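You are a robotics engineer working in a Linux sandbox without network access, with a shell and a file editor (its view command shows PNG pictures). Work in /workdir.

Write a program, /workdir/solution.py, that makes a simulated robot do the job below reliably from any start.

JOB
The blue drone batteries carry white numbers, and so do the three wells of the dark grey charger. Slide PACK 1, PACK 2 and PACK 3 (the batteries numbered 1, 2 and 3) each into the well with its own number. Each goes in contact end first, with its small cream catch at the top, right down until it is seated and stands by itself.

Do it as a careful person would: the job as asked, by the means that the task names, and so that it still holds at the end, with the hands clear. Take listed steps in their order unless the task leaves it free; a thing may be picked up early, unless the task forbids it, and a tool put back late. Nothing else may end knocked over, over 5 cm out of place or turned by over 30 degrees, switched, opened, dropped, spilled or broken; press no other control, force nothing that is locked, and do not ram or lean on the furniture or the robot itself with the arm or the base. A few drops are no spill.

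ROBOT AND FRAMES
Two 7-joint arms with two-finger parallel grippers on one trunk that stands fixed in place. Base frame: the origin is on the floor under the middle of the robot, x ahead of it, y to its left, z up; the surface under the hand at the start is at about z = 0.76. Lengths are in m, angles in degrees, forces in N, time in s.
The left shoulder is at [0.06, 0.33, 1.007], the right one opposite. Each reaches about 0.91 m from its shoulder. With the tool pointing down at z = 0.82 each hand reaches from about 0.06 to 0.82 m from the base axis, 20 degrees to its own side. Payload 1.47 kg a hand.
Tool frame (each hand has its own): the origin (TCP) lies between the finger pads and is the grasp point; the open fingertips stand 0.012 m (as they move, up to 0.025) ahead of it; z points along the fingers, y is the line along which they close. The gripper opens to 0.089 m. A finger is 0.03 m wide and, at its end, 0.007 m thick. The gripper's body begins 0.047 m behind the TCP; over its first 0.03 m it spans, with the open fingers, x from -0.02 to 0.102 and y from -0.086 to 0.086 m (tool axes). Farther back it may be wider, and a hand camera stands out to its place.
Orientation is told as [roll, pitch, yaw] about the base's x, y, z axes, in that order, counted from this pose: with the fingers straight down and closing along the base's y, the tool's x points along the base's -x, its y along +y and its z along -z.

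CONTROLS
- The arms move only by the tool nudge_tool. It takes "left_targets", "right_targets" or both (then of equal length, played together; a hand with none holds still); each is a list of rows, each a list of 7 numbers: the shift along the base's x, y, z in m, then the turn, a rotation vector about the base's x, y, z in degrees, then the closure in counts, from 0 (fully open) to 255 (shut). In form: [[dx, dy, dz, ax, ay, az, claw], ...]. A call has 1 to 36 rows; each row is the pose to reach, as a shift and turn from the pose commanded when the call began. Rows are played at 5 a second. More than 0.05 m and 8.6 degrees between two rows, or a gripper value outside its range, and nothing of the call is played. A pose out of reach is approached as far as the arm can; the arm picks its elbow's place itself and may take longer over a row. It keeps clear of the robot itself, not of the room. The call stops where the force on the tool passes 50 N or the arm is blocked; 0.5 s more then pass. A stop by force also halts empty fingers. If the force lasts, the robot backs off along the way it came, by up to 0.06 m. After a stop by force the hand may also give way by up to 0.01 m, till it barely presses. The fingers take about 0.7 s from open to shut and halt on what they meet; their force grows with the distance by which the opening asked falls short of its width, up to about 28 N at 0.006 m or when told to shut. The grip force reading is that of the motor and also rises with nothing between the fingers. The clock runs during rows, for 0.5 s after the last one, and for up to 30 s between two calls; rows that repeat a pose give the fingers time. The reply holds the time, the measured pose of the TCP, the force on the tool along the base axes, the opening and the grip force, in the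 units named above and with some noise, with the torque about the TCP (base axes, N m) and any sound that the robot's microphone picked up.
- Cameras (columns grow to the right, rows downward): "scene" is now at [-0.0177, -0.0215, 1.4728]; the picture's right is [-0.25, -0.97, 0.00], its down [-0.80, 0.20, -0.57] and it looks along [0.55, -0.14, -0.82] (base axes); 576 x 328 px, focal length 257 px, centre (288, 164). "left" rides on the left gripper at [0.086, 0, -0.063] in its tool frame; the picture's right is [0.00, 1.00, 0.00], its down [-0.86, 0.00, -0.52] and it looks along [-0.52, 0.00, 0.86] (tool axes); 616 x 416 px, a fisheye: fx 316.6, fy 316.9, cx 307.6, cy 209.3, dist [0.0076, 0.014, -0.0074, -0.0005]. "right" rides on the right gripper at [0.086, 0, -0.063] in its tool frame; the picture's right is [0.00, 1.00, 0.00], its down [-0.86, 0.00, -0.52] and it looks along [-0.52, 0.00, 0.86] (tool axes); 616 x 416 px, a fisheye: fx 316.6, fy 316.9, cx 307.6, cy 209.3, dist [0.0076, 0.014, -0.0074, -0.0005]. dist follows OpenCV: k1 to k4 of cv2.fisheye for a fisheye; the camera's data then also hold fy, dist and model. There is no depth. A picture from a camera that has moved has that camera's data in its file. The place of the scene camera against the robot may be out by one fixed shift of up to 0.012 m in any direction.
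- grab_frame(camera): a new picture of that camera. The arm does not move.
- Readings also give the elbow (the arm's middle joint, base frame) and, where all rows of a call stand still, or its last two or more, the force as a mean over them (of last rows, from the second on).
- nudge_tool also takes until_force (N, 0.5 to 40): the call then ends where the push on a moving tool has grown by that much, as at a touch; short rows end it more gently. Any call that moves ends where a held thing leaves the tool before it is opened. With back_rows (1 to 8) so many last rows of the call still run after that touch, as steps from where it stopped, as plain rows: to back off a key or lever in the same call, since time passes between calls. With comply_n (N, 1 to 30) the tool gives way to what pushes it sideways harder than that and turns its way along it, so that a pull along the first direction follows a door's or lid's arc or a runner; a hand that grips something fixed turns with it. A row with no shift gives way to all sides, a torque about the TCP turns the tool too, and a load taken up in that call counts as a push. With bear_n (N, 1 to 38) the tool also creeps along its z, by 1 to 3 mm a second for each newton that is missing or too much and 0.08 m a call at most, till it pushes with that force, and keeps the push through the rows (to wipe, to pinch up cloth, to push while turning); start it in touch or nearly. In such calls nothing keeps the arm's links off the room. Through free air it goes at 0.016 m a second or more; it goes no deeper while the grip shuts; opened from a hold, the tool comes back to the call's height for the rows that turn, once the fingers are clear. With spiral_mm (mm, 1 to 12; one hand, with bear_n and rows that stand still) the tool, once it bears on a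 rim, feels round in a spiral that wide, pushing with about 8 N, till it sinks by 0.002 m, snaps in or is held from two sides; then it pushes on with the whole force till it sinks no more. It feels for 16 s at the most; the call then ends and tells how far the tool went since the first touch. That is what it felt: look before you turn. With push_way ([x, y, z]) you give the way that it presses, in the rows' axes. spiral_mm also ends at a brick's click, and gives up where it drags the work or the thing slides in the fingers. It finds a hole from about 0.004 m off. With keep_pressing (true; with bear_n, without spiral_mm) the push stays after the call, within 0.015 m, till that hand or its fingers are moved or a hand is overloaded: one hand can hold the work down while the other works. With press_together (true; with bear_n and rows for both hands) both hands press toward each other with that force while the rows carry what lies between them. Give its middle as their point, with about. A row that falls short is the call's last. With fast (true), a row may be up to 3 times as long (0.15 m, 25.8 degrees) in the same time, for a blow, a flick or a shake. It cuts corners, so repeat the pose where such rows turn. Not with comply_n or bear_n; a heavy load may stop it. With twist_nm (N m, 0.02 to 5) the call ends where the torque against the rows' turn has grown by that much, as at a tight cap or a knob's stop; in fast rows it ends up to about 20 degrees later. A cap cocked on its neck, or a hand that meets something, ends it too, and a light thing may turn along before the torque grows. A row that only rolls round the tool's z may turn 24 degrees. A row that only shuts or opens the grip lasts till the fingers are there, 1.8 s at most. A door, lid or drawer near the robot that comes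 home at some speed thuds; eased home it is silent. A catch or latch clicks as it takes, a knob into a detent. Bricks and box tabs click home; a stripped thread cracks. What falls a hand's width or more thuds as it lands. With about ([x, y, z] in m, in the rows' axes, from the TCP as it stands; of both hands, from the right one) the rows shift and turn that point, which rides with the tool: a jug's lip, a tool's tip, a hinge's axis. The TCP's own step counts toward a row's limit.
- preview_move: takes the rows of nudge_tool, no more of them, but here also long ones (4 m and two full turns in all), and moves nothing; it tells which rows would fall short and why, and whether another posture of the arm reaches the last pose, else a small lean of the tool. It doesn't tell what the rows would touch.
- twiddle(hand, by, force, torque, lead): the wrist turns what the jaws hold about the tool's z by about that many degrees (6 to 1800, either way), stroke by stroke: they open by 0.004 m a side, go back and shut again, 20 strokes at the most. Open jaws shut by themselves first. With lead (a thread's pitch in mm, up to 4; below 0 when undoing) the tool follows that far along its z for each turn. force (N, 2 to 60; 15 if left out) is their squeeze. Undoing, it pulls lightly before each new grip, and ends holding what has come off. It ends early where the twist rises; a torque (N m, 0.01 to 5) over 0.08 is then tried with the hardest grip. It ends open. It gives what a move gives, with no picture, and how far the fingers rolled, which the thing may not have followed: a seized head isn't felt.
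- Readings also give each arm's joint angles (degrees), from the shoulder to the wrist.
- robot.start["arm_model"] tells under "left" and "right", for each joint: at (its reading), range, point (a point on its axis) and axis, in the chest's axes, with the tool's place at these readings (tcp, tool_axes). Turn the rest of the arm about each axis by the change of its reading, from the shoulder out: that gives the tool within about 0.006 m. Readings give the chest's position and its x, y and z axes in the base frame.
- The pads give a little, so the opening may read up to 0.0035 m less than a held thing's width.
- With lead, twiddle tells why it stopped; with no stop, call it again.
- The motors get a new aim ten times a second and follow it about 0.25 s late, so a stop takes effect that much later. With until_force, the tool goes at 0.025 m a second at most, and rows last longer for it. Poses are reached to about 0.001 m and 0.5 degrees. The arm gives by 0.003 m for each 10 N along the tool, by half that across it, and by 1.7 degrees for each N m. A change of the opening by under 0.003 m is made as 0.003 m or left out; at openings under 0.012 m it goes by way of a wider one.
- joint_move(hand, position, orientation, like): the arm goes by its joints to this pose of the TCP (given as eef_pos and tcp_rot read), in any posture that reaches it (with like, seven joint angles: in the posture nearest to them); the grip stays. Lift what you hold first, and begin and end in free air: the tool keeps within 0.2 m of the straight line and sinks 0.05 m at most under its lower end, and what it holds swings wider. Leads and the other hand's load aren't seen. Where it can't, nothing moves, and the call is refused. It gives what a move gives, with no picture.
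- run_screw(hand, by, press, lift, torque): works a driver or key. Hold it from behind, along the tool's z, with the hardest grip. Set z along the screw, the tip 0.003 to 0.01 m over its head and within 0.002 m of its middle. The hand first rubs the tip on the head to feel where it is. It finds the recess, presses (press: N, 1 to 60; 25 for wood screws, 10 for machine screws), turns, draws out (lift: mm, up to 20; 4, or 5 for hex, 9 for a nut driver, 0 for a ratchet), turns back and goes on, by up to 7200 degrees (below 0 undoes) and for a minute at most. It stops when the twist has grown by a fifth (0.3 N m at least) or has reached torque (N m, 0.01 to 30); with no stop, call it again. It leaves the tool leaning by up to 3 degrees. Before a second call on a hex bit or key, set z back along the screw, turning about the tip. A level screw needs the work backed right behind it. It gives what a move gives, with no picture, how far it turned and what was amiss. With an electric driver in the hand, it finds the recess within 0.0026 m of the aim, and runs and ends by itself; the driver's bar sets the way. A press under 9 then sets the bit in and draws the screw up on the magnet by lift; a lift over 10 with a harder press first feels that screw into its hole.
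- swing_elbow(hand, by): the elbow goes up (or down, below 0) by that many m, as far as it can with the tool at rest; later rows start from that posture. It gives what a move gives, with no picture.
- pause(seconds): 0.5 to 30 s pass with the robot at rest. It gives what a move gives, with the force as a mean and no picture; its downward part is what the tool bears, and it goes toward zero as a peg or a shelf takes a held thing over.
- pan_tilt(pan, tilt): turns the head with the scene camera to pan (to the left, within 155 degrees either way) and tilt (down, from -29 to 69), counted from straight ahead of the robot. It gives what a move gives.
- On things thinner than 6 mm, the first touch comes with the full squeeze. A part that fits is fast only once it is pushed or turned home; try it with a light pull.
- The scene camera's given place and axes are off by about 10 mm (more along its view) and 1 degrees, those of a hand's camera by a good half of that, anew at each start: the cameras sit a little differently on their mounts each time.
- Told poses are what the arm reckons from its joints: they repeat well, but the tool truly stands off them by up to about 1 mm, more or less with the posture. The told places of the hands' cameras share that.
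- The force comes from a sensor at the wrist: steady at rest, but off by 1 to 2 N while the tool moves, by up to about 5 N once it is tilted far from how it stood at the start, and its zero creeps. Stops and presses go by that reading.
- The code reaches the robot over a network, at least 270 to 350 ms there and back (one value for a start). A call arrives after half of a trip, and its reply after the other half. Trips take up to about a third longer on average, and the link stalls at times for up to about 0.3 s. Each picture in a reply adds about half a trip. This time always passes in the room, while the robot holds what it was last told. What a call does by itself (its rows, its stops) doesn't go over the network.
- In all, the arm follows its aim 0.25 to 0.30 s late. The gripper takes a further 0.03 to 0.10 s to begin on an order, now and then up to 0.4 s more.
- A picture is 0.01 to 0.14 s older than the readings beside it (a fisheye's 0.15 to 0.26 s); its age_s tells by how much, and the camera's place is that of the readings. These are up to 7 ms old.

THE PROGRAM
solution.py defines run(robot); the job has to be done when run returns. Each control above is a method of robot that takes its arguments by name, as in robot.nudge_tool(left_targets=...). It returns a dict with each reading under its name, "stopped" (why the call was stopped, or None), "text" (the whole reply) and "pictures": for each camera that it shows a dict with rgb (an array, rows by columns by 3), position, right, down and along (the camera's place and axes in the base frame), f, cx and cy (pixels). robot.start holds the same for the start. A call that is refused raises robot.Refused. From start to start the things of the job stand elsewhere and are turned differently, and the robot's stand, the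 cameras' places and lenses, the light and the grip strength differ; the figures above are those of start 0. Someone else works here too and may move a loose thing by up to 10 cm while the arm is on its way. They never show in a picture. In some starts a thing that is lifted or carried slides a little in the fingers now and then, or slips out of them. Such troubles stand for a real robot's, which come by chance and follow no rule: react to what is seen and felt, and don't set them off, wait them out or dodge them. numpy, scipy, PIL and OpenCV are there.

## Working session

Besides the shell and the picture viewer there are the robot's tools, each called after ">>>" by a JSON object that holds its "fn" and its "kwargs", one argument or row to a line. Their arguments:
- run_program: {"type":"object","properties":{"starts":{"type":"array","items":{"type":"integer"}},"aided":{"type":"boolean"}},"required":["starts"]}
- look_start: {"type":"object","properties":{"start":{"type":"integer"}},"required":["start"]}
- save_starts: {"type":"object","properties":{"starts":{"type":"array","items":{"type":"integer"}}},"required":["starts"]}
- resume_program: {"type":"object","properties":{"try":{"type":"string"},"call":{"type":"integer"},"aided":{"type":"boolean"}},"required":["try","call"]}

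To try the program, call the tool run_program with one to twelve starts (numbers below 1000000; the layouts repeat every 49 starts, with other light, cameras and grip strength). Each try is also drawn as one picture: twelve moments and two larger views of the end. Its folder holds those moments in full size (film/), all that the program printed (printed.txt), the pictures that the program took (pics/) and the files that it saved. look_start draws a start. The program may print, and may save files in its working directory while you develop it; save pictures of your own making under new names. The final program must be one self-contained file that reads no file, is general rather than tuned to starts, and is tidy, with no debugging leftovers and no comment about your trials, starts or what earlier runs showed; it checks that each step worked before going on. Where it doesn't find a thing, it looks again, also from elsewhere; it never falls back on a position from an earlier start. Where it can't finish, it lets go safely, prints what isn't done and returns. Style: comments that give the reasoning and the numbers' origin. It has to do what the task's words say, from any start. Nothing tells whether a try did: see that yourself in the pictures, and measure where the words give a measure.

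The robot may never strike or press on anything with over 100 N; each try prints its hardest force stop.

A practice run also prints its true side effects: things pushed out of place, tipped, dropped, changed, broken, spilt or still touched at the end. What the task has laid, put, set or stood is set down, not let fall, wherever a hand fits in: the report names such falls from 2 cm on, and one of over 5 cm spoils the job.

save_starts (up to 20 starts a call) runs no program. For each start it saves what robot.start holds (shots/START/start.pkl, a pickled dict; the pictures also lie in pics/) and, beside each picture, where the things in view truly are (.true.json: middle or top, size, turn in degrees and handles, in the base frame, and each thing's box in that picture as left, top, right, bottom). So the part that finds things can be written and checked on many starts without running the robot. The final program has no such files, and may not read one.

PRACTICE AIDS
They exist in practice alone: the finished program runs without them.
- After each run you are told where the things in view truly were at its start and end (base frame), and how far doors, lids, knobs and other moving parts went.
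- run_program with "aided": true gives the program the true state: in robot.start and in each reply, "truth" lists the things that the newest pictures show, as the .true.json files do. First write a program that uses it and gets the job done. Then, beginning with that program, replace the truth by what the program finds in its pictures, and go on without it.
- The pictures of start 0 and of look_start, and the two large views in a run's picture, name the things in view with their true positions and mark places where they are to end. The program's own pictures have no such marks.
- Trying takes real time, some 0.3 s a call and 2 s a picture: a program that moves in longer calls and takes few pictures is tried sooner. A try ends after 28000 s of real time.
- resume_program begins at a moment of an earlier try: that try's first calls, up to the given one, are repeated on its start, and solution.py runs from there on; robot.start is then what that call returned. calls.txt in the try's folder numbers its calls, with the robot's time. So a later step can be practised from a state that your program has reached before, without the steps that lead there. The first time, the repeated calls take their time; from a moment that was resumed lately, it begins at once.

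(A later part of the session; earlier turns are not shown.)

>>> {"fn": "run_program", "kwargs": {
  "starts": [1000,1004,1008,1012,1016,1020,1024,1028,1032,1036,1040,1044]
}}

```text
start 1000: the program ran to its end; ended at 362 s after 193 calls; force stops 0; side effects: none; picture: runs/020_start1000/film.png
truly, at the start (base frame, m): drone battery middle [0.785, -0.154, 0.769], turned -139.0 degrees; right charger well top [0.39, 0.022, 0.77], turned 90.0 degrees; drone battery middle [0.274, -0.556, 0.769], turned 178.0 degrees; middle charger well top [0.39, -0.03, 0.77], turned 90.0 degrees; drone battery middle [0.352, -0.558, 0.769], turned 174.0 degrees; left charger well top [0.39, -0.082, 0.77], turned 90.0 degrees; spray bottle trigger middle [0.296, 0.084, 0.985], turned to -0.0 degrees (shut 0.0, open 20.0); CHARGE button middle [0.447, -0.008, 0.784], slid to -0.0 (shut 0.0, open 0.002); STORE button middle [0.447, 0.03, 0.784], slid to -0.0 (shut 0.0, open 0.002); battery charger middle [0.419, -0.03, 0.779], turned 90.0 degrees; battery charger plug middle [0.277, -0.04, 0.818], turned 90.0 degrees; spray bottle middle [0.29, 0.12, 0.895], turned 100.0 degrees; battery charger cord middle [0.321, 0.006, 0.766]; plain right-hand rear propeller middle [0.377, -0.464, 0.802], turned to 0.0 degrees (shut 0.0, open 360.0); plain right-hand rear propeller middle [0.377, -0.464, 0.8], turned to 0.0 degrees (shut 0.0, open 360.0); battery tester middle [0.58, -0.166, 0.779], turned 82.0 degrees
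truly, at the end (base frame, m): drone battery middle [0.39, 0.022, 0.807], turned 170.0 degrees; right charger well top [0.39, 0.022, 0.77], turned 90.0 degrees; drone battery middle [0.389, -0.03, 0.807], turned 28.0 degrees; middle charger well top [0.39, -0.03, 0.77], turned 90.0 degrees; drone battery middle [0.391, -0.082, 0.807], turned 28.0 degrees; left charger well top [0.39, -0.082, 0.77], turned 90.0 degrees; front right drone motor middle [0.405, -0.598, 0.808], turned to 0.0 degrees (shut 0.0, open 360.0); front right drone arm middle [0.413, -0.592, 0.795], turned to 90.0 degrees (shut 0.0, open 90.0); drone power button middle [0.474, -0.551, 0.804], slid to -0.0 (shut 0.0, open 0.002); plain right-hand rear propeller middle [0.377, -0.464, 0.802], turned to 0.0 degrees (shut 0.0, open 360.0); lens filter middle [0.341, -0.602, 0.782], turned -159.0 degrees; plain right-hand rear propeller middle [0.377, -0.464, 0.8], turned to 0.0 degrees (shut 0.0, open 360.0); lens filter middle [0.314, -0.612, 0.778], turned -158.0 degrees; rear right drone arm middle [0.391, -0.486, 0.786], turned to 52.0 degrees (shut 0.0, open 52.0); green drone middle [0.467, -0.529, 0.782], turned -72.0 degrees; plain right-hand front propeller middle [0.543, -0.534, 0.814], turned to -0.0 degrees (shut 0.0, open 360.0)
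truly, parts that move: spray bottle trigger turns from 0 (shut) to 20 (open) degrees: -0 at the start, -0 to -0 on the way, -0 at the end; CHARGE button slides from 0 (shut) to 2 (open) mm: -0 at the start, -0 to -0 on the way, -0 at the end; STORE button slides from 0 (shut) to 2 (open) mm: -0 at the start, -0 to -0 on the way, -0 at the end; plain right-hand rear propeller turns from 0 (shut) to 360 (open) degrees: 0 at the start, 0 to 0 on the way, 0 at the end; plain right-hand rear propeller turns from 0 (shut) to 360 (open) degrees: 0 at the start, 0 to 0 on the way, 0 at the end; rear right drone motor turns from 0 (shut) to 360 (open) degrees: 0 at the start, 0 to 0 on the way, 0 at the end; rear right drone arm turns from 0 (shut) to 52 (open) degrees: 52 at the start, 52 to 52 on the way, 52 at the end; front right drone motor turns from 0 (shut) to 360 (open) degrees: 0 at the start, 0 to 0 on the way, 0 at the end
battery 1: the fingers did not get round battery 1
all three batteries are seated

start 1004: the program ran to its end; ended at 337 s after 180 calls; force stops 0; side effects: none; picture: runs/020_start1004/film.png
truly, at the start (base frame, m): drone battery middle [0.786, 0.04, 0.769], turned 137.0 degrees; right charger well top [0.39, 0.022, 0.77], turned 90.0 degrees; drone battery middle [0.274, -0.556, 0.769], turned 178.0 degrees; middle charger well top [0.39, -0.03, 0.77], turned 90.0 degrees; drone battery middle [0.352, -0.558, 0.769], turned 174.0 degrees; left charger well top [0.39, -0.082, 0.77], turned 90.0 degrees; plain right-hand rear propeller middle [0.377, -0.464, 0.802], turned to 0.0 degrees (shut 0.0, open 360.0); plain right-hand rear propeller middle [0.377, -0.464, 0.8], turned to 0.0 degrees (shut 0.0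, open 360.0); rear right drone motor middle [0.368, -0.481, 0.794], turned to 0.0 degrees (shut 0.0, open 360.0); rear right drone arm middle [0.391, -0.486, 0.786], turned to 52.0 degrees (shut 0.0, open 52.0); front right drone motor middle [0.405, -0.598, 0.808], turned to 0.0 degrees (shut 0.0, open 360.0); drone power button middle [0.473, -0.551, 0.804], slid to -0.0 (shut 0.0, open 0.002); front right drone arm middle [0.413, -0.593, 0.795], turned to 90.0 degrees (shut 0.0, open 90.0); green drone middle [0.466, -0.529, 0.782], turned -72.0 degrees; drone battery flap middle [0.447, -0.47, 0.779], turned to -0.0 degrees (shut 0.0, open 115.0); battery catch middle [0.32, -0.555, 0.778], slid to -0.0 (shut 0.0, open 0.002)
truly, at the end (base frame, m): drone battery middle [0.389, 0.022, 0.807], turned 169.0 degrees; right charger well top [0.39, 0.022, 0.77], turned 90.0 degrees; drone battery middle [0.391, -0.03, 0.807], turned 28.0 degrees; middle charger well top [0.39, -0.03, 0.77], turned 90.0 degrees; drone battery middle [0.39, -0.083, 0.807], turned 28.0 degrees; left charger well top [0.39, -0.082, 0.77], turned 90.0 degrees; front right drone motor middle [0.405, -0.598, 0.808], turned to 0.0 degrees (shut 0.0, open 360.0); front right drone arm middle [0.413, -0.593, 0.795], turned to 90.0 degrees (shut 0.0, open 90.0); lens filter middle [0.34, -0.602, 0.782], turned -159.0 degrees; plain right-hand rear propeller middle [0.377, -0.464, 0.802], turned to 0.0 degrees (shut 0.0, open 360.0); lens filter middle [0.352, -0.632, 0.783], turned -159.0 degrees; plain right-hand rear propeller middle [0.377, -0.464, 0.8], turned to 0.0 degrees (shut 0.0, open 360.0); lens filter middle [0.326, -0.642, 0.78], turned -159.0 degrees; rear right drone arm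 middle [0.391, -0.486, 0.786], turned to 52.0 degrees (shut 0.0, open 52.0); green drone middle [0.466, -0.529, 0.782], turned -72.0 degrees; filter case middle [0.316, -0.627, 0.776], turned -159.0 degrees
truly, parts that move: plain right-hand rear propeller turns from 0 (shut) to 360 (open) degrees: 0 at the start, 0 to 0 on the way, 0 at the end; plain right-hand rear propeller turns from 0 (shut) to 360 (open) degrees: 0 at the start, 0 to 0 on the way, 0 at the end; rear right drone motor turns from 0 (shut) to 360 (open) degrees: 0 at the start, 0 to 0 on the way, 0 at the end; rear right drone arm turns from 0 (shut) to 52 (open) degrees: 52 at the start, 52 to 52 on the way, 52 at the end; front right drone motor turns from 0 (shut) to 360 (open) degrees: 0 at the start, 0 to 0 on the way, 0 at the end; drone power button slides from 0 (shut) to 2 (open) mm: -0 at the start, -0 to -0 on the way, -0 at the end; front right drone arm turns from 0 (shut) to 90 (open) degrees: 90 at the start, 90 to 90 on the way, 90 at the end; drone battery flap turns from 0 (shut) to 115 (open) degrees: -0 at the start, -0 to -0 on the way, -0 at the end
all three batteries are seated

start 1008: the program ran to its end; ended at 333 s after 181 calls; force stops 0; side effects: none; picture: runs/020_start1008/film.png
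truly, at the start (base frame, m): drone battery middle [0.82, -0.084, 0.769], turned 166.0 degrees; right charger well top [0.39, 0.022, 0.77], turned 90.0 degrees; drone battery middle [0.274, -0.556, 0.769], turned 178.0 degrees; middle charger well top [0.39, -0.03, 0.77], turned 90.0 degrees; drone battery middle [0.551, -0.648, 0.769], turned 100.0 degrees; left charger well top [0.39, -0.082, 0.77], turned 90.0 degrees; dotted left-hand rear propeller middle [0.502, -0.424, 0.802], turned to -0.0 degrees (shut 0.0, open 360.0); dotted left-hand rear propeller middle [0.502, -0.424, 0.8], turned to -0.0 degrees (shut 0.0, open 360.0); plain right-hand rear propeller middle [0.377, -0.464, 0.802], turned to 0.0 degrees (shut 0.0, open 360.0); plain right-hand rear propeller middle [0.377, -0.464, 0.8], turned to 0.0 degrees (shut 0.0, open 360.0); rear left drone motor middle [0.519, -0.432, 0.794], turned to -0.0 degrees (shut 0.0, open 360.0); rear left drone arm middle [0.504, -0.45, 0.786], turned to 52.0 degrees (shut 0.0, open 52.0); drone battery flap middle [0.448, -0.469, 0.779], turned to -0.0 degrees (shut 0.0, open 115.0); rear right drone motor middle [0.368, -0.48, 0.794], turned to 0.0 degrees (shut 0.0, open 360.0); rear right drone arm middle [0.391, -0.486, 0.786], turned to 52.0 degrees (shut 0.0, open 52.0); drone power button middle [0.474, -0.551, 0.804], slid to -0.0 (shut 0.0, open 0.002)
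truly, at the end (base frame, m): drone battery middle [0.389, 0.023, 0.807], turned 170.0 degrees; right charger well top [0.39, 0.022, 0.77], turned 90.0 degrees; drone battery middle [0.391, -0.031, 0.807], turned 28.0 degrees; middle charger well top [0.39, -0.03, 0.77], turned 90.0 degrees; drone battery middle [0.39, -0.083, 0.807], turned 30.0 degrees; left charger well top [0.39, -0.082, 0.77], turned 90.0 degrees; front right drone motor middle [0.405, -0.598, 0.808], turned to 0.0 degrees (shut 0.0, open 360.0); front right drone arm middle [0.413, -0.592, 0.795], turned to 90.0 degrees (shut 0.0, open 90.0); lens filter middle [0.34, -0.602, 0.782], turned -159.0 degrees; plain right-hand rear propeller middle [0.377, -0.464, 0.802], turned to 0.0 degrees (shut 0.0, open 360.0); lens filter middle [0.352, -0.632, 0.783], turned -158.0 degrees; plain right-hand rear propeller middle [0.377, -0.464, 0.8], turned to 0.0 degrees (shut 0.0, open 360.0); lens filter middle [0.314, -0.612, 0.778], turned -158.0 degrees; lens filter middle [0.326, -0.643, 0.779], turned -158.0 degrees; rear right drone arm middle [0.391, -0.486, 0.786], turned to 52.0 degrees (shut 0.0, open 52.0); green drone middle [0.467, -0.529, 0.782], turned -72.0 degrees
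truly, parts that move: dotted left-hand rear propeller turns from 0 (shut) to 360 (open) degrees: -0 at the start, -0 to -0 on the way, -0 at the end; dotted left-hand rear propeller turns from 0 (shut) to 360 (open) degrees: -0 at the start, -0 to -0 on the way, -0 at the end; plain right-hand rear propeller turns from 0 (shut) to 360 (open) degrees: 0 at the start, 0 to 0 on the way, 0 at the end; plain right-hand rear propeller turns from 0 (shut) to 360 (open) degrees: 0 at the start, 0 to 0 on the way, 0 at the end; rear left drone motor turns from 0 (shut) to 360 (open) degrees: -0 at the start, -0 to -0 on the way, -0 at the end; rear left drone arm turns from 0 (shut) to 52 (open) degrees: 52 at the start, 52 to 52 on the way, 52 at the end; drone battery flap turns from 0 (shut) to 115 (open) degrees: -0 at the start, -0 to -0 on the way, -0 at the end; rear right drone motor turns from 0 (shut) to 360 (open) degrees: 0 at the start, 0 to 0 on the way, 0 at the end
battery 1: the battery has slid too far for the other hand's grip
all three batteries are seated

start 1012: the program ran to its end; ended at 411 s after 225 calls; force stops 0; side effects: none; picture: runs/020_start1012/film.png
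truly, at the start (base frame, m): drone battery middle [0.778, -0.114, 0.769], turned -49.0 degrees; right charger well top [0.39, 0.022, 0.77], turned 90.0 degrees; drone battery middle [0.242, -0.794, 0.769], turned -95.0 degrees; middle charger well top [0.39, -0.03, 0.77], turned 90.0 degrees; drone battery middle [0.374, -0.52, 0.769], turned 78.0 degrees; left charger well top [0.39, -0.082, 0.77], turned 90.0 degrees; plain right-hand rear propeller middle [0.377, -0.464, 0.802], turned to 0.0 degrees (shut 0.0, open 360.0); plain right-hand rear propeller middle [0.377, -0.464, 0.8], turned to 0.0 degrees (shut 0.0, open 360.0); drone power button middle [0.473, -0.551, 0.804], slid to -0.0 (shut 0.0, open 0.002); rear right drone motor middle [0.368, -0.481, 0.794], turned to 0.0 degrees (shut 0.0, open 360.0); front right drone motor middle [0.405, -0.598, 0.808], turned to 0.0 degrees (shut 0.0, open 360.0); rear right drone arm middle [0.391, -0.486, 0.786], turned to 52.0 degrees (shut 0.0, open 52.0); plain right-hand front propeller middle [0.543, -0.534, 0.814], turned to -0.0 degrees (shut 0.0, open 360.0); plain right-hand front propeller middle [0.547, -0.534, 0.816], turned to -0.0 degrees (shut 0.0, open 360.0); dotted left-hand rear propeller middle [0.502, -0.424, 0.802], turned to -0.0 degrees (shut 0.0, open 360.0); green drone middle [0.466, -0.529, 0.782], turned -72.0 degrees
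truly, at the end (base frame, m): drone battery middle [0.39, 0.022, 0.807], turned 170.0 degrees; right charger well top [0.39, 0.022, 0.77], turned 90.0 degrees; drone battery middle [0.39, -0.031, 0.807], turned 29.0 degrees; middle charger well top [0.39, -0.03, 0.77], turned 90.0 degrees; drone battery middle [0.39, -0.083, 0.807], turned 29.0 degrees; left charger well top [0.39, -0.082, 0.77], turned 90.0 degrees; front right drone motor middle [0.405, -0.598, 0.808], turned to 0.0 degrees (shut 0.0, open 360.0); front right drone arm middle [0.413, -0.593, 0.795], turned to 90.0 degrees (shut 0.0, open 90.0); lens filter middle [0.34, -0.602, 0.782], turned -159.0 degrees; lens filter middle [0.352, -0.632, 0.783], turned -159.0 degrees; plain right-hand rear propeller middle [0.377, -0.464, 0.802], turned to 0.0 degrees (shut 0.0, open 360.0); plain right-hand rear propeller middle [0.377, -0.464, 0.8], turned to 0.0 degrees (shut 0.0, open 360.0); lens filter middle [0.314, -0.612, 0.778], turned -158.0 degrees; lens filter middle [0.326, -0.642, 0.78], turned -159.0 degrees; rear right drone arm middle [0.391, -0.486, 0.786], turned to 52.0 degrees (shut 0.0, open 52.0); green drone middle [0.466, -0.529, 0.782], turned -72.0 degrees
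truly, parts that move: plain right-hand rear propeller turns from 0 (shut) to 360 (open) degrees: 0 at the start, 0 to 0 on the way, 0 at the end; plain right-hand rear propeller turns from 0 (shut) to 360 (open) degrees: 0 at the start, 0 to 0 on the way, 0 at the end; drone power button slides from 0 (shut) to 2 (open) mm: -0 at the start, -0 to -0 on the way, -0 at the end; rear right drone motor turns from 0 (shut) to 360 (open) degrees: 0 at the start, 0 to 0 on the way, 0 at the end; front right drone motor turns from 0 (shut) to 360 (open) degrees: 0 at the start, 0 to 0 on the way, 0 at the end; rear right drone arm turns from 0 (shut) to 52 (open) degrees: 52 at the start, 52 to 52 on the way, 52 at the end; plain right-hand front propeller turns from 0 (shut) to 360 (open) degrees: -0 at the start, -0 to -0 on the way, -0 at the end; plain right-hand front propeller turns from 0 (shut) to 360 (open) degrees: -0 at the start, -0 to -0 on the way, -0 at the end
battery 1: battery 1 no longer lies as it did
battery 1: the battery has slid too far for the other hand's grip
all three batteries are seated

start 1016: the program ran to its end; ended at 733 s after 421 calls; force stops 0; side effects: none; picture: runs/020_start1016/film.png
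truly, at the start (base frame, m): drone battery middle [0.795, 0.395, 0.769], turned -62.0 degrees; right charger well top [0.543, 0.15, 0.77], turned 135.0 degrees; drone battery middle [0.87, -0.341, 0.769], turned -137.0 degrees; middle charger well top [0.58, 0.113, 0.77], turned 135.0 degrees; drone battery middle [0.926, -0.287, 0.769], turned -141.0 degrees; left charger well top [0.617, 0.076, 0.77], turned 135.0 degrees; spray bottle trigger middle [0.433, 0.127, 0.985], turned to -0.0 degrees (shut 0.0, open 20.0); battery charger plug middle [0.507, 0.026, 0.818], turned 135.0 degrees; kitchen scale tare button middle [0.605, 0.513, 0.779], slid to -0.0 (shut 0.0, open 0.002); black phone middle [0.672, -0.163, 0.764], turned -132.0 degrees; pen middle [0.339, 0.261, 0.835], turned -106.0 degrees; spray bottle middle [0.403, 0.148, 0.895], turned 145.0 degrees; kitchen scale middle [0.583, 0.414, 0.769], turned 135.0 degrees; pen middle [0.313, 0.253, 0.835], turned -44.0 degrees; pencil middle [0.363, 0.241, 0.849], turned -164.0 degrees; battery charger cord middle [0.506, 0.09, 0.766]
truly, at the end (base frame, m): drone battery middle [0.544, 0.151, 0.807], turned -145.0 degrees; right charger well top [0.543, 0.15, 0.77], turned 135.0 degrees; drone battery middle [0.581, 0.113, 0.807], turned 73.0 degrees; middle charger well top [0.58, 0.113, 0.77], turned 135.0 degrees; drone battery middle [0.617, 0.076, 0.807], turned 74.0 degrees; left charger well top [0.617, 0.076, 0.77], turned 135.0 degrees
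truly, parts that move: spray bottle trigger turns from 0 (shut) to 20 (open) degrees: -0 at the start, -0 to -0 on the way, -0 at the end; kitchen scale tare button slides from 0 (shut) to 2 (open) mm: -0 at the start, -0 to -0 on the way, -0 at the end; CHARGE button slides from 0 (shut) to 2 (open) mm: -0 at the start, -0 to -0 on the way, -0 at the end; STORE button slides from 0 (shut) to 2 (open) mm: -0 at the start, -0 to -0 on the way, -0 at the end; TEST button slides from 0 (shut) to 2 (open) mm: -0 at the start, -0 to -0 on the way, -0 at the end; plain right-hand rear propeller turns from 0 (shut) to 360 (open) degrees: 0 at the start, 0 to 0 on the way, -0 at the end; plain right-hand rear propeller turns from 0 (shut) to 360 (open) degrees: 0 at the start, 0 to 0.3 on the way, 0.3 at the end; rear right drone motor turns from 0 (shut) to 360 (open) degrees: 0 at the start, 0 to 0 on the way, 0 at the end
battery 1: no hand can get at battery 1
battery 1: no hand can get at battery 1
battery 1: the battery left the right hand
battery 1: battery 1 is not where it was looked for
battery 3: the battery left the left hand
battery 3: the battery left the left hand
all three batteries are seated

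start 1020: the program ran to its end; ended at 340 s after 188 calls; force stops 0; side effects: none; picture: runs/020_start1020/film.png
truly, at the start (base frame, m): drone battery middle [0.368, -0.236, 0.769], turned 3.0 degrees; right charger well top [0.81, -0.322, 0.77], turned -90.0 degrees; drone battery middle [0.926, 0.256, 0.769], turned -2.0 degrees; middle charger well top [0.81, -0.27, 0.77], turned -90.0 degrees; drone battery middle [0.848, 0.258, 0.769], turned -6.0 degrees; left charger well top [0.81, -0.218, 0.77], turned -90.0 degrees; lid middle [0.534, 0.095, 0.866], turned -90.0 degrees; battery catch middle [0.4, -0.234, 0.778], slid to -0.0 (shut 0.0, open 0.002); drone battery middle [0.53, -0.26, 0.769], turned -96.0 degrees; propeller tub middle [0.534, 0.095, 0.814], turned -90.0 degrees; TEST button middle [0.583, -0.145, 0.782], slid to -0.0 (shut 0.0, open 0.002); battery tester middle [0.62, -0.134, 0.779], turned -98.0 degrees; mug middle [0.64, -0.022, 0.807], turned 0.0 degrees; plain right-hand front propeller middle [0.653, 0.234, 0.816], turned to -0.0 degrees (shut 0.0, open 360.0); front left drone motor middle [0.643, 0.25, 0.808], turned to -0.0 degrees (shut 0.0, open 360.0); plain right-hand front propeller middle [0.657, 0.234, 0.814], turned to -0.0 degrees (shut 0.0, open 360.0)
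truly, at the end (base frame, m): drone battery middle [0.81, -0.322, 0.807], turned -10.0 degrees; right charger well top [0.81, -0.322, 0.77], turned -90.0 degrees; drone battery middle [0.811, -0.27, 0.807], turned -152.0 degrees; middle charger well top [0.81, -0.27, 0.77], turned -90.0 degrees; drone battery middle [0.811, -0.217, 0.807], turned -151.0 degrees; left charger well top [0.81, -0.218, 0.77], turned -90.0 degrees; kitchen scale tare button middle [0.509, -0.535, 0.779], slid to -0.0 (shut 0.0, open 0.002); yaw stick middle [0.595, 0.575, 0.81], turned to -0.0 degrees (shut 0.0, open 25.0); throttle stick middle [0.581, 0.69, 0.81], turned to -0.0 degrees (shut 0.0, open 25.0); drone remote middle [0.575, 0.631, 0.775], turned -83.0 degrees
truly, parts that move: battery catch slides from 0 (shut) to 2 (open) mm: -0 at the start, -0 to -0 on the way, -0 at the end; TEST button slides from 0 (shut) to 2 (open) mm: -0 at the start, -0 to -0 on the way, -0 at the end; plain right-hand front propeller turns from 0 (shut) to 360 (open) degrees: -0 at the start, -0 to -0 on the way, -0 at the end; front left drone motor turns from 0 (shut) to 360 (open) degrees: -0 at the start, -0 to -0 on the way, -0 at the end; plain right-hand front propeller turns from 0 (shut) to 360 (open) degrees: -0 at the start, -0 to -0 on the way, -0 at the end; kitchen scale tare button slides from 0 (shut) to 2 (open) mm: -0 at the start, -0 to -0 on the way, -0 at the end; CHARGE button slides from 0 (shut) to 2 (open) mm: -0 at the start, -0 to -0 on the way, -0 at the end; dotted left-hand rear propeller turns from 0 (shut) to 360 (open) degrees: -0 at the start, -0 to -0 on the way, -0 at the end
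all three batteries are seated

start 1024: the program ran to its end; ended at 490 s after 265 calls; force stops 0; side effects: none; picture: runs/020_start1024/film.png
truly, at the start (base frame, m): drone battery middle [0.824, -0.207, 0.769], turned 82.0 degrees; right charger well top [0.54, 0.072, 0.77], turned 90.0 degrees; drone battery middle [0.424, -0.506, 0.769], turned 178.0 degrees; middle charger well top [0.54, 0.02, 0.77], turned 90.0 degrees; drone battery middle [0.502, -0.508, 0.769], turned 174.0 degrees; left charger well top [0.54, -0.032, 0.77], turned 90.0 degrees; spray bottle trigger middle [0.446, 0.134, 0.985], turned to -0.0 degrees (shut 0.0, open 20.0); battery charger plug middle [0.427, 0.01, 0.818], turned 90.0 degrees; spray bottle middle [0.44, 0.17, 0.895], turned 100.0 degrees; plain right-hand rear propeller middle [0.527, -0.413, 0.802], turned to 0.0 degrees (shut 0.0, open 360.0); plain right-hand rear propeller middle [0.527, -0.414, 0.8], turned to 0.0 degrees (shut 0.0, open 360.0); rear right drone motor middle [0.518, -0.43, 0.794], turned to 0.0 degrees (shut 0.0, open 360.0); plain right-hand purple-tipped propeller middle [0.431, -0.346, 0.763], turned 47.0 degrees; printed propeller packet middle [0.437, -0.345, 0.765], turned -143.0 degrees; plain right-hand purple-tipped propeller middle [0.427, -0.34, 0.762], turned 42.0 degrees; plain right-hand green-tipped propeller middle [0.443, -0.403, 0.764], turned 43.0 degrees
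truly, at the end (base frame, m): drone battery middle [0.54, 0.072, 0.807], turned 170.0 degrees; right charger well top [0.54, 0.072, 0.77], turned 90.0 degrees; drone battery middle [0.54, 0.019, 0.807], turned 30.0 degrees; middle charger well top [0.54, 0.02, 0.77], turned 90.0 degrees; drone battery middle [0.541, -0.033, 0.807], turned 29.0 degrees; left charger well top [0.54, -0.032, 0.77], turned 90.0 degrees; filter case middle [0.467, -0.577, 0.776], turned -159.0 degrees; front right drone motor middle [0.555, -0.548, 0.808], turned to 0.0 degrees (shut 0.0, open 360.0); white paper slip middle [0.421, -0.578, 0.762], its own corners [[0.431, -0.615, 0.761], [0.428, -0.541, 0.763], [0.41, -0.542, 0.763], [0.413, -0.615, 0.761]], 100% lying open; filter case lid middle [0.437, -0.582, 0.764], turned -92.0 degrees; front right drone arm middle [0.563, -0.542, 0.795], turned to 90.0 degrees (shut 0.0, open 90.0); small screwdriver middle [0.51, -0.644, 0.764], turned -156.0 degrees; black usb lead middle [0.464, -0.717, 0.762]; white plastic sleeve middle [0.416, -0.432, 0.765], turned -135.0 degrees; pencil middle [0.422, 0.296, 0.849], turned -30.0 degrees; plain right-hand rear propeller middle [0.527, -0.413, 0.802], turned to 0.0 degrees (shut 0.0, open 360.0)
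truly, parts that move: spray bottle trigger turns from 0 (shut) to 20 (open) degrees: -0 at the start, -0 to -0 on the way, -0 at the end; plain right-hand rear propeller turns from 0 (shut) to 360 (open) degrees: 0 at the start, 0 to 0 on the way, 0 at the end; plain right-hand rear propeller turns from 0 (shut) to 360 (open) degrees: 0 at the start, 0 to 0 on the way, 0 at the end; rear right drone motor turns from 0 (shut) to 360 (open) degrees: 0 at the start, 0 to 0 on the way, 0 at the end; STORE button slides from 0 (shut) to 2 (open) mm: -0 at the start, -0 to -0 on the way, -0 at the end; TEST button slides from 0 (shut) to 2 (open) mm: -0 at the start, -0 to -0 on the way, -0 at the end; CHARGE button slides from 0 (shut) to 2 (open) mm: -0 at the start, -0 to -0 on the way, -0 at the end; dotted left-hand rear propeller turns from 0 (shut) to 360 (open) degrees: -0 at the start, -0 to -0 on the way, -0 at the end
battery 1: battery 1 no longer lies as it did
battery 3: the fingers did not get round battery 3
all three batteries are seated

start 1028: the program ran to its end; ended at 416 s after 214 calls; force stops 0; side effects: none; picture: runs/020_start1028/film.png
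truly, at the start (base frame, m): drone battery middle [0.768, -0.181, 0.769], turned 34.0 degrees; right charger well top [0.39, 0.022, 0.77], turned 90.0 degrees; drone battery middle [0.274, -0.556, 0.769], turned 178.0 degrees; middle charger well top [0.39, -0.03, 0.77], turned 90.0 degrees; drone battery middle [0.491, -0.752, 0.769], turned 141.0 degrees; left charger well top [0.39, -0.082, 0.77], turned 90.0 degrees; spray bottle trigger middle [0.296, 0.084, 0.985], turned to -0.0 degrees (shut 0.0, open 20.0); plain right-hand rear propeller middle [0.377, -0.464, 0.802], turned to 0.0 degrees (shut 0.0, open 360.0); plain right-hand rear propeller middle [0.377, -0.464, 0.8], turned to 0.0 degrees (shut 0.0, open 360.0); rear right drone motor middle [0.368, -0.481, 0.794], turned to 0.0 degrees (shut 0.0, open 360.0); CHARGE button middle [0.447, -0.008, 0.784], slid to -0.0 (shut 0.0, open 0.002); rear right drone arm middle [0.391, -0.486, 0.786], turned to 52.0 degrees (shut 0.0, open 52.0); STORE button middle [0.447, 0.03, 0.784], slid to -0.0 (shut 0.0, open 0.002); drone power button middle [0.473, -0.551, 0.804], slid to -0.0 (shut 0.0, open 0.002); front right drone motor middle [0.405, -0.598, 0.808], turned to 0.0 degrees (shut 0.0, open 360.0); dotted left-hand rear propeller middle [0.502, -0.424, 0.802], turned to -0.0 degrees (shut 0.0, open 360.0)
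truly, at the end (base frame, m): drone battery middle [0.391, 0.022, 0.807], turned 170.0 degrees; right charger well top [0.39, 0.022, 0.77], turned 90.0 degrees; drone battery middle [0.39, -0.031, 0.807], turned 28.0 degrees; middle charger well top [0.39, -0.03, 0.77], turned 90.0 degrees; drone battery middle [0.391, -0.083, 0.807], turned 28.0 degrees; left charger well top [0.39, -0.082, 0.77], turned 90.0 degrees; front right drone motor middle [0.405, -0.598, 0.808], turned to 0.0 degrees (shut 0.0, open 360.0); front right drone arm middle [0.413, -0.593, 0.795], turned to 90.0 degrees (shut 0.0, open 90.0); plain right-hand rear propeller middle [0.377, -0.464, 0.802], turned to 0.0 degrees (shut 0.0, open 360.0); plain right-hand rear propeller middle [0.377, -0.464, 0.8], turned to 0.0 degrees (shut 0.0, open 360.0); lens filter middle [0.314, -0.612, 0.778], turned -158.0 degrees; rear right drone arm middle [0.391, -0.486, 0.786], turned to 52.0 degrees (shut 0.0, open 52.0); green drone middle [0.466, -0.529, 0.782], turned -72.0 degrees; plain right-hand front propeller middle [0.543, -0.534, 0.814], turned to -0.0 degrees (shut 0.0, open 360.0); filter case middle [0.316, -0.628, 0.776], turned -159.0 degrees; plain right-hand front propeller middle [0.547, -0.534, 0.816], turned to -0.0 degrees (shut 0.0, open 360.0)
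truly, parts that move: spray bottle trigger turns from 0 (shut) to 20 (open) degrees: -0 at the start, -0 to -0 on the way, -0 at the end; plain right-hand rear propeller turns from 0 (shut) to 360 (open) degrees: 0 at the start, 0 to 0 on the way, 0 at the end; plain right-hand rear propeller turns from 0 (shut) to 360 (open) degrees: 0 at the start, 0 to 0 on the way, 0 at the end; rear right drone motor turns from 0 (shut) to 360 (open) degrees: 0 at the start, 0 to 0 on the way, 0 at the end; CHARGE button slides from 0 (shut) to 2 (open) mm: -0 at the start, -0 to -0 on the way, -0 at the end; rear right drone arm turns from 0 (shut) to 52 (open) degrees: 52 at the start, 52 to 52 on the way, 52 at the end; STORE button slides from 0 (shut) to 2 (open) mm: -0 at the start, -0 to -0 on the way, -0 at the end; drone power button slides from 0 (shut) to 2 (open) mm: -0 at the start, -0 to -0 on the way, -0 at the end
battery 2: the fingers did not get round battery 2
battery 2: the battery has slid too far for the other hand's grip
all three batteries are seated

start 1032: the program ran to its end; ended at 499 s after 274 calls; force stops 0; side effects: none; picture: runs/020_start1032/film.png
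truly, at the start (base frame, m): drone battery middle [0.361, -0.239, 0.769], turned 91.0 degrees; right charger well top [0.81, -0.322, 0.77], turned -90.0 degrees; drone battery middle [0.926, 0.256, 0.769], turned -2.0 degrees; middle charger well top [0.81, -0.27, 0.77], turned -90.0 degrees; drone battery middle [0.703, 0.371, 0.769], turned -119.0 degrees; left charger well top [0.81, -0.218, 0.77], turned -90.0 degrees; lid middle [0.534, 0.095, 0.866], turned -90.0 degrees; propeller tub middle [0.534, 0.095, 0.814], turned -90.0 degrees; battery catch middle [0.361, -0.207, 0.778], slid to -0.0 (shut 0.0, open 0.002); drone battery middle [0.53, -0.26, 0.769], turned -96.0 degrees; plain right-hand front propeller middle [0.653, 0.234, 0.816], turned to -0.0 degrees (shut 0.0, open 360.0); TEST button middle [0.583, -0.145, 0.782], slid to -0.0 (shut 0.0, open 0.002); front left drone motor middle [0.643, 0.25, 0.808], turned to -0.0 degrees (shut 0.0, open 360.0); plain right-hand front propeller middle [0.657, 0.234, 0.814], turned to -0.0 degrees (shut 0.0, open 360.0); front left drone arm middle [0.654, 0.25, 0.795], turned to 90.0 degrees (shut 0.0, open 90.0); rear left drone motor middle [0.681, 0.132, 0.794], turned to -0.0 degrees (shut 0.0, open 360.0)
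truly, at the end (base frame, m): drone battery middle [0.81, -0.322, 0.807], turned -10.0 degrees; right charger well top [0.81, -0.322, 0.77], turned -90.0 degrees; drone battery middle [0.81, -0.27, 0.807], turned -151.0 degrees; middle charger well top [0.81, -0.27, 0.77], turned -90.0 degrees; drone battery middle [0.811, -0.218, 0.807], turned -152.0 degrees; left charger well top [0.81, -0.218, 0.77], turned -90.0 degrees; remote's COMPASS button middle [0.547, 0.599, 0.793], slid to -0.0 (shut 0.0, open 0.002); remote's LEVEL button middle [0.543, 0.627, 0.793], slid to -0.0 (shut 0.0, open 0.002); kitchen scale tare button middle [0.509, -0.535, 0.779], slid to -0.0 (shut 0.0, open 0.002); remote's PHOTO button middle [0.55, 0.571, 0.793], slid to -0.0 (shut 0.0, open 0.002); remote's MOTORS button middle [0.54, 0.654, 0.793], slid to -0.0 (shut 0.0, open 0.002); remote's POWER button middle [0.537, 0.682, 0.793], slid to -0.0 (shut 0.0, open 0.002); yaw stick middle [0.595, 0.575, 0.81], turned to -0.0 degrees (shut 0.0, open 25.0); camera tilt slider middle [0.565, 0.645, 0.796], slid to 0.0 (shut 0.0, open 0.032); throttle stick middle [0.581, 0.69, 0.81], turned to -0.0 degrees (shut 0.0, open 25.0); drone remote middle [0.575, 0.631, 0.775], turned -83.0 degrees
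truly, parts that move: battery catch slides from 0 (shut) to 2 (open) mm: -0 at the start, -0 to -0 on the way, -0 at the end; plain right-hand front propeller turns from 0 (shut) to 360 (open) degrees: -0 at the start, -0 to -0 on the way, -0 at the end; TEST button slides from 0 (shut) to 2 (open) mm: -0 at the start, -0 to -0 on the way, -0 at the end; front left drone motor turns from 0 (shut) to 360 (open) degrees: -0 at the start, -0 to -0 on the way, -0 at the end; plain right-hand front propeller turns from 0 (shut) to 360 (open) degrees: -0 at the start, -0 to -0 on the way, -0 at the end; front left drone arm turns from 0 (shut) to 90 (open) degrees: 90 at the start, 90 to 90 on the way, 90 at the end; rear left drone motor turns from 0 (shut) to 360 (open) degrees: -0 at the start, -0 to -0 on the way, -0 at the end; dotted left-hand rear propeller turns from 0 (shut) to 360 (open) degrees: -0 at the start, -0 to -0 on the way, -0 at the end
battery 1: the battery left the left hand
battery 2: battery 2 no longer lies as it did
battery 2: the battery left the right hand
battery 3: the battery left the right hand
all three batteries are seated

start 1036: the program ran to its end; ended at 423 s after 231 calls; force stops 0; side effects: none; picture: runs/020_start1036/film.png
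truly, at the start (base frame, m): drone battery middle [0.901, -0.24, 0.769], turned -147.0 degrees; right charger well top [0.59, 0.022, 0.77], turned 90.0 degrees; drone battery middle [0.474, -0.556, 0.769], turned 178.0 degrees; middle charger well top [0.59, -0.03, 0.77], turned 90.0 degrees; drone battery middle [0.766, -0.579, 0.769], turned 151.0 degrees; left charger well top [0.59, -0.082, 0.77], turned 90.0 degrees; spray bottle trigger middle [0.496, 0.084, 0.985], turned to -0.0 degrees (shut 0.0, open 20.0); spray bottle middle [0.49, 0.12, 0.895], turned 100.0 degrees; battery charger plug middle [0.477, -0.04, 0.818], turned 90.0 degrees; battery charger cord middle [0.521, 0.006, 0.766]; pencil middle [0.527, 0.214, 0.849], turned 151.0 degrees; pen middle [0.475, 0.216, 0.835], turned 28.0 degrees; marker pen middle [0.497, 0.213, 0.831], turned -163.0 degrees; pencil middle [0.472, 0.245, 0.849], turned -30.0 degrees; pen middle [0.524, 0.245, 0.835], turned -151.0 degrees; battery charger middle [0.618, -0.03, 0.779], turned 90.0 degrees
truly, at the end (base frame, m): drone battery middle [0.589, 0.022, 0.807], turned 170.0 degrees; right charger well top [0.59, 0.022, 0.77], turned 90.0 degrees; drone battery middle [0.591, -0.031, 0.807], turned 28.0 degrees; middle charger well top [0.59, -0.03, 0.77], turned 90.0 degrees; drone battery middle [0.59, -0.082, 0.807], turned 31.0 degrees; left charger well top [0.59, -0.082, 0.77], turned 90.0 degrees; white paper slip middle [0.471, -0.629, 0.762], its own corners [[0.481, -0.665, 0.761], [0.478, -0.592, 0.763], [0.46, -0.593, 0.763], [0.464, -0.666, 0.761]], 100% lying open; filter case middle [0.516, -0.629, 0.776], turned -158.0 degrees; filter case lid middle [0.487, -0.634, 0.764], turned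 -91.0 degrees; white plastic sleeve middle [0.466, -0.482, 0.765], turned -135.0 degrees; front right drone motor middle [0.605, -0.598, 0.808], turned to -0.0 degrees (shut 0.0, open 360.0); plain right-hand green-tipped propeller middle [0.476, -0.462, 0.762], turned 54.0 degrees; plain right-hand rear propeller middle [0.577, -0.464, 0.802], turned to -0.0 degrees (shut 0.0, open 360.0); plain right-hand rear propeller middle [0.577, -0.464, 0.8], turned to 0.0 degrees (shut 0.0, open 360.0); plain right-hand green-tipped propeller middle [0.493, -0.453, 0.764], turned 43.0 degrees; front right drone arm middle [0.613, -0.593, 0.795], turned to 90.0 degrees (shut 0.0, open 90.0)
truly, parts that move: spray bottle trigger turns from 0 (shut) to 20 (open) degrees: -0 at the start, -0 to -0 on the way, -0 at the end; STORE button slides from 0 (shut) to 2 (open) mm: -0 at the start, -0 to -0 on the way, -0 at the end; plain right-hand rear propeller turns from 0 (shut) to 360 (open) degrees: -0 at the start, -0 to -0 on the way, -0 at the end; plain right-hand rear propeller turns from 0 (shut) to 360 (open) degrees: 0 at the start, 0 to 0 on the way, 0 at the end; rear right drone motor turns from 0 (shut) to 360 (open) degrees: -0 at the start, -0 to -0 on the way, -0 at the end; CHARGE button slides from 0 (shut) to 2 (open) mm: -0 at the start, -0 to -0 on the way, -0 at the end; TEST button slides from 0 (shut) to 2 (open) mm: -0 at the start, -0 to -0 on the way, -0 at the end; dotted left-hand rear propeller turns from 0 (shut) to 360 (open) degrees: 0 at the start, 0 to 0 on the way, 0 at the end
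all three batteries are seated

start 1040: the program ran to its end; ended at 397 s after 212 calls; force stops 0; side effects: none; picture: runs/020_start1040/film.png
truly, at the start (base frame, m): drone battery middle [0.745, 0.409, 0.769], turned 113.0 degrees; right charger well top [0.543, 0.079, 0.77], turned 135.0 degrees; drone battery middle [0.87, -0.412, 0.769], turned -137.0 degrees; middle charger well top [0.58, 0.042, 0.77], turned 135.0 degrees; drone battery middle [0.835, -0.151, 0.769], turned 124.0 degrees; left charger well top [0.617, 0.006, 0.77], turned 135.0 degrees; spray bottle trigger middle [0.433, 0.057, 0.985], turned to -0.0 degrees (shut 0.0, open 20.0); battery charger plug middle [0.507, -0.045, 0.818], turned 135.0 degrees; spray bottle middle [0.403, 0.078, 0.895], turned 145.0 degrees; battery charger cord middle [0.506, 0.019, 0.766]; black phone middle [0.672, -0.233, 0.764], turned -132.0 degrees; pen middle [0.324, 0.135, 0.835], turned 73.0 degrees; battery charger middle [0.6, 0.063, 0.779], turned 135.0 degrees; marker pen middle [0.343, 0.149, 0.831], turned -118.0 degrees; pencil middle [0.363, 0.17, 0.849], turned -164.0 degrees; pencil middle [0.301, 0.154, 0.849], turned 15.0 degrees
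truly, at the end (base frame, m): drone battery middle [0.543, 0.078, 0.807], turned -145.0 degrees; right charger well top [0.543, 0.079, 0.77], turned 135.0 degrees; drone battery middle [0.581, 0.042, 0.807], turned 73.0 degrees; middle charger well top [0.58, 0.042, 0.77], turned 135.0 degrees; drone battery middle [0.617, 0.005, 0.807], turned 75.0 degrees; left charger well top [0.617, 0.006, 0.77], turned 135.0 degrees
truly, parts that move: spray bottle trigger turns from 0 (shut) to 20 (open) degrees: -0 at the start, -0 to -0 on the way, -0 at the end; kitchen scale tare button slides from 0 (shut) to 2 (open) mm: -0 at the start, -0 to -0 on the way, -0 at the end; CHARGE button slides from 0 (shut) to 2 (open) mm: -0 at the start, -0 to -0 on the way, -0 at the end; STORE button slides from 0 (shut) to 2 (open) mm: -0 at the start, -0 to -0 on the way, -0 at the end; TEST button slides from 0 (shut) to 2 (open) mm: -0 at the start, -0 to -0 on the way, -0 at the end; plain right-hand rear propeller turns from 0 (shut) to 360 (open) degrees: 0 at the start, 0 to 0 on the way, 0 at the end; plain right-hand rear propeller turns from 0 (shut) to 360 (open) degrees: 0 at the start, 0 to 0 on the way, 0 at the end; battery catch slides from 0 (shut) to 2 (open) mm: -0 at the start, -0 to -0 on the way, -0 at the end
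battery 1: battery 1 no longer lies as it did
all three batteries are seated

start 1044: the program ran to its end; ended at 393 s after 209 calls; force stops 0; side effects: none; picture: runs/020_start1044/film.png
truly, at the start (base frame, m): drone battery middle [0.775, 0.108, 0.769], turned 1.0 degrees; right charger well top [0.54, 0.072, 0.77], turned 90.0 degrees; drone battery middle [0.424, -0.506, 0.769], turned 178.0 degrees; middle charger well top [0.54, 0.02, 0.77], turned 90.0 degrees; drone battery middle [0.659, -0.329, 0.769], turned -46.0 degrees; left charger well top [0.54, -0.032, 0.77], turned 90.0 degrees; spray bottle trigger middle [0.446, 0.134, 0.985], turned to -0.0 degrees (shut 0.0, open 20.0); spray bottle middle [0.44, 0.17, 0.895], turned 100.0 degrees; battery charger plug middle [0.427, 0.01, 0.818], turned 90.0 degrees; pencil middle [0.477, 0.264, 0.849], turned 151.0 degrees; STORE button middle [0.597, 0.08, 0.784], slid to -0.0 (shut 0.0, open 0.002); CHARGE button middle [0.597, 0.042, 0.784], slid to -0.0 (shut 0.0, open 0.002); battery charger middle [0.568, 0.02, 0.779], turned 90.0 degrees; battery charger cord middle [0.471, 0.056, 0.766]; pen middle [0.425, 0.266, 0.835], turned 28.0 degrees; marker pen middle [0.447, 0.263, 0.831], turned -163.0 degrees
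truly, at the end (base frame, m): drone battery middle [0.539, 0.072, 0.807], turned 170.0 degrees; right charger well top [0.54, 0.072, 0.77], turned 90.0 degrees; drone battery middle [0.541, 0.019, 0.807], turned 29.0 degrees; middle charger well top [0.54, 0.02, 0.77], turned 90.0 degrees; drone battery middle [0.54, -0.032, 0.807], turned 31.0 degrees; left charger well top [0.54, -0.032, 0.77], turned 90.0 degrees; filter case middle [0.467, -0.577, 0.776], turned -159.0 degrees; front right drone motor middle [0.555, -0.548, 0.808], turned to 0.0 degrees (shut 0.0, open 360.0); white paper slip middle [0.421, -0.577, 0.762], its own corners [[0.431, -0.614, 0.761], [0.428, -0.54, 0.763], [0.41, -0.541, 0.763], [0.413, -0.615, 0.761]], 100% lying open; filter case lid middle [0.437, -0.581, 0.764], turned -92.0 degrees; front right drone arm middle [0.563, -0.542, 0.795], turned to 90.0 degrees (shut 0.0, open 90.0); small screwdriver middle [0.51, -0.644, 0.764], turned -156.0 degrees; pencil middle [0.422, 0.296, 0.849], turned -30.0 degrees; black usb lead middle [0.464, -0.717, 0.762]; white plastic sleeve middle [0.416, -0.432, 0.765], turned -135.0 degrees; plain right-hand rear propeller middle [0.527, -0.413, 0.802], turned to 0.0 degrees (shut 0.0, open 360.0)
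truly, parts that move: spray bottle trigger turns from 0 (shut) to 20 (open) degrees: -0 at the start, -0 to -0 on the way, -0 at the end; STORE button slides from 0 (shut) to 2 (open) mm: -0 at the start, -0 to -0 on the way, -0 at the end; CHARGE button slides from 0 (shut) to 2 (open) mm: -0 at the start, -0 to -0 on the way, -0 at the end; plain right-hand rear propeller turns from 0 (shut) to 360 (open) degrees: 0 at the start, 0 to 0 on the way, 0 at the end; plain right-hand rear propeller turns from 0 (shut) to 360 (open) degrees: 0 at the start, 0 to 0 on the way, 0 at the end; rear right drone motor turns from 0 (shut) to 360 (open) degrees: 0 at the start, 0 to 0 on the way, 0 at the end; rear right drone arm turns from 0 (shut) to 52 (open) degrees: 52 at the start, 52 to 52 on the way, 52 at the end; TEST button slides from 0 (shut) to 2 (open) mm: -0 at the start, -0 to -0 on the way, -0 at the end
all three batteries are seated
```

```bash
cd /workdir; md5sum solution.py; wc -l solution.py; ls runs | grep '^020'; ls runs/020_start1016
```

```text
95666dc820812891d008bab599b76aec  solution.py
2064 solution.py
020_start1000
020_start1004
020_start1008
020_start1012
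020_start1016
020_start1020
020_start1024
020_start1028
020_start1032
020_start1036
020_start1040
020_start1044
calls.txt
film
film.png
pics
printed.txt
solution.py
```

View /workdir/runs/020_start1016/film.png

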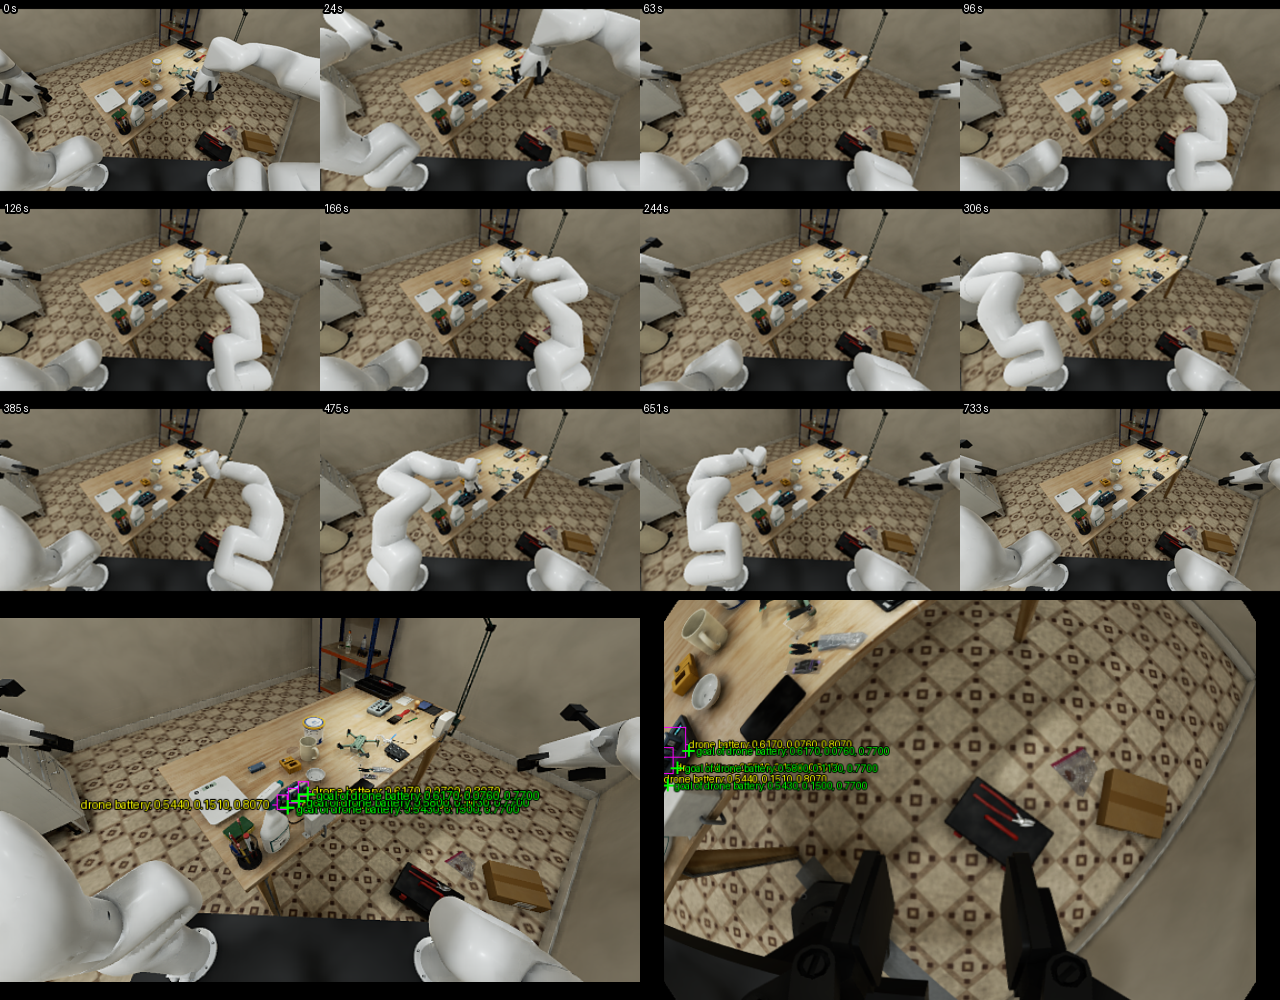

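```bash
cd /workdir; for s in 1000 1004 1008 1012 1016 1020 1024 1028 1032 1036 1040 1044; do echo "== $s"; ls runs/020_start$s/pics | grep png | tail -6 | tr '\n' ' '; echo; tail -4 runs/020_start$s/printed.txt; done
```

```text
== 1000
198_right.png 202_right.png 205_right.png 210_right.png 212_right.png 228_right.png 
battery 1: the fingers did not get round battery 1
all three batteries are seated
== 1004
190_left.png 194_left.png 197_left.png 203_left.png 205_left.png 213_left.png 
all three batteries are seated
== 1008
191_right.png 195_right.png 198_right.png 204_right.png 206_right.png 214_right.png 
battery 1: the battery has slid too far for the other hand's grip
all three batteries are seated
== 1012
232_right.png 239_left.png 241_left.png 252_left.png 254_left.png 262_left.png 
battery 1: battery 1 no longer lies as it did
battery 1: the battery has slid too far for the other hand's grip
all three batteries are seated
== 1016
442_right.png 445_right.png 456_right.png 458_right.png 460_right.png 467_right.png 
battery 1: battery 1 is not where it was looked for
battery 3: the battery left the left hand
battery 3: the battery left the left hand
all three batteries are seated
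== 1020
200_right.png 203_right.png 207_right.png 213_right.png 215_right.png 223_right.png 
all three batteries are seated
== 1024
277_right.png 283_left.png 285_left.png 295_left.png 297_left.png 305_left.png 
battery 1: battery 1 no longer lies as it did
battery 3: the fingers did not get round battery 3
all three batteries are seated
== 1028
225_right.png 229_left.png 231_left.png 241_left.png 243_left.png 251_left.png 
battery 2: the fingers did not get round battery 2
battery 2: the battery has slid too far for the other hand's grip
all three batteries are seated
== 1032
292_right.png 295_right.png 299_right.png 305_right.png 307_right.png 315_right.png 
battery 2: battery 2 no longer lies as it did
battery 2: the battery left the right hand
battery 3: the battery left the right hand
all three batteries are seated
== 1036
237_right.png 244_left.png 246_left.png 257_left.png 259_left.png 267_left.png 
all three batteries are seated
== 1040
226_left.png 230_left.png 233_left.png 237_left.png 240_left.png 247_left.png 
battery 1: battery 1 no longer lies as it did
all three batteries are seated
== 1044
217_left.png 221_right.png 223_right.png 234_right.png 237_right.png 244_right.png 
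all three batteries are seated
```

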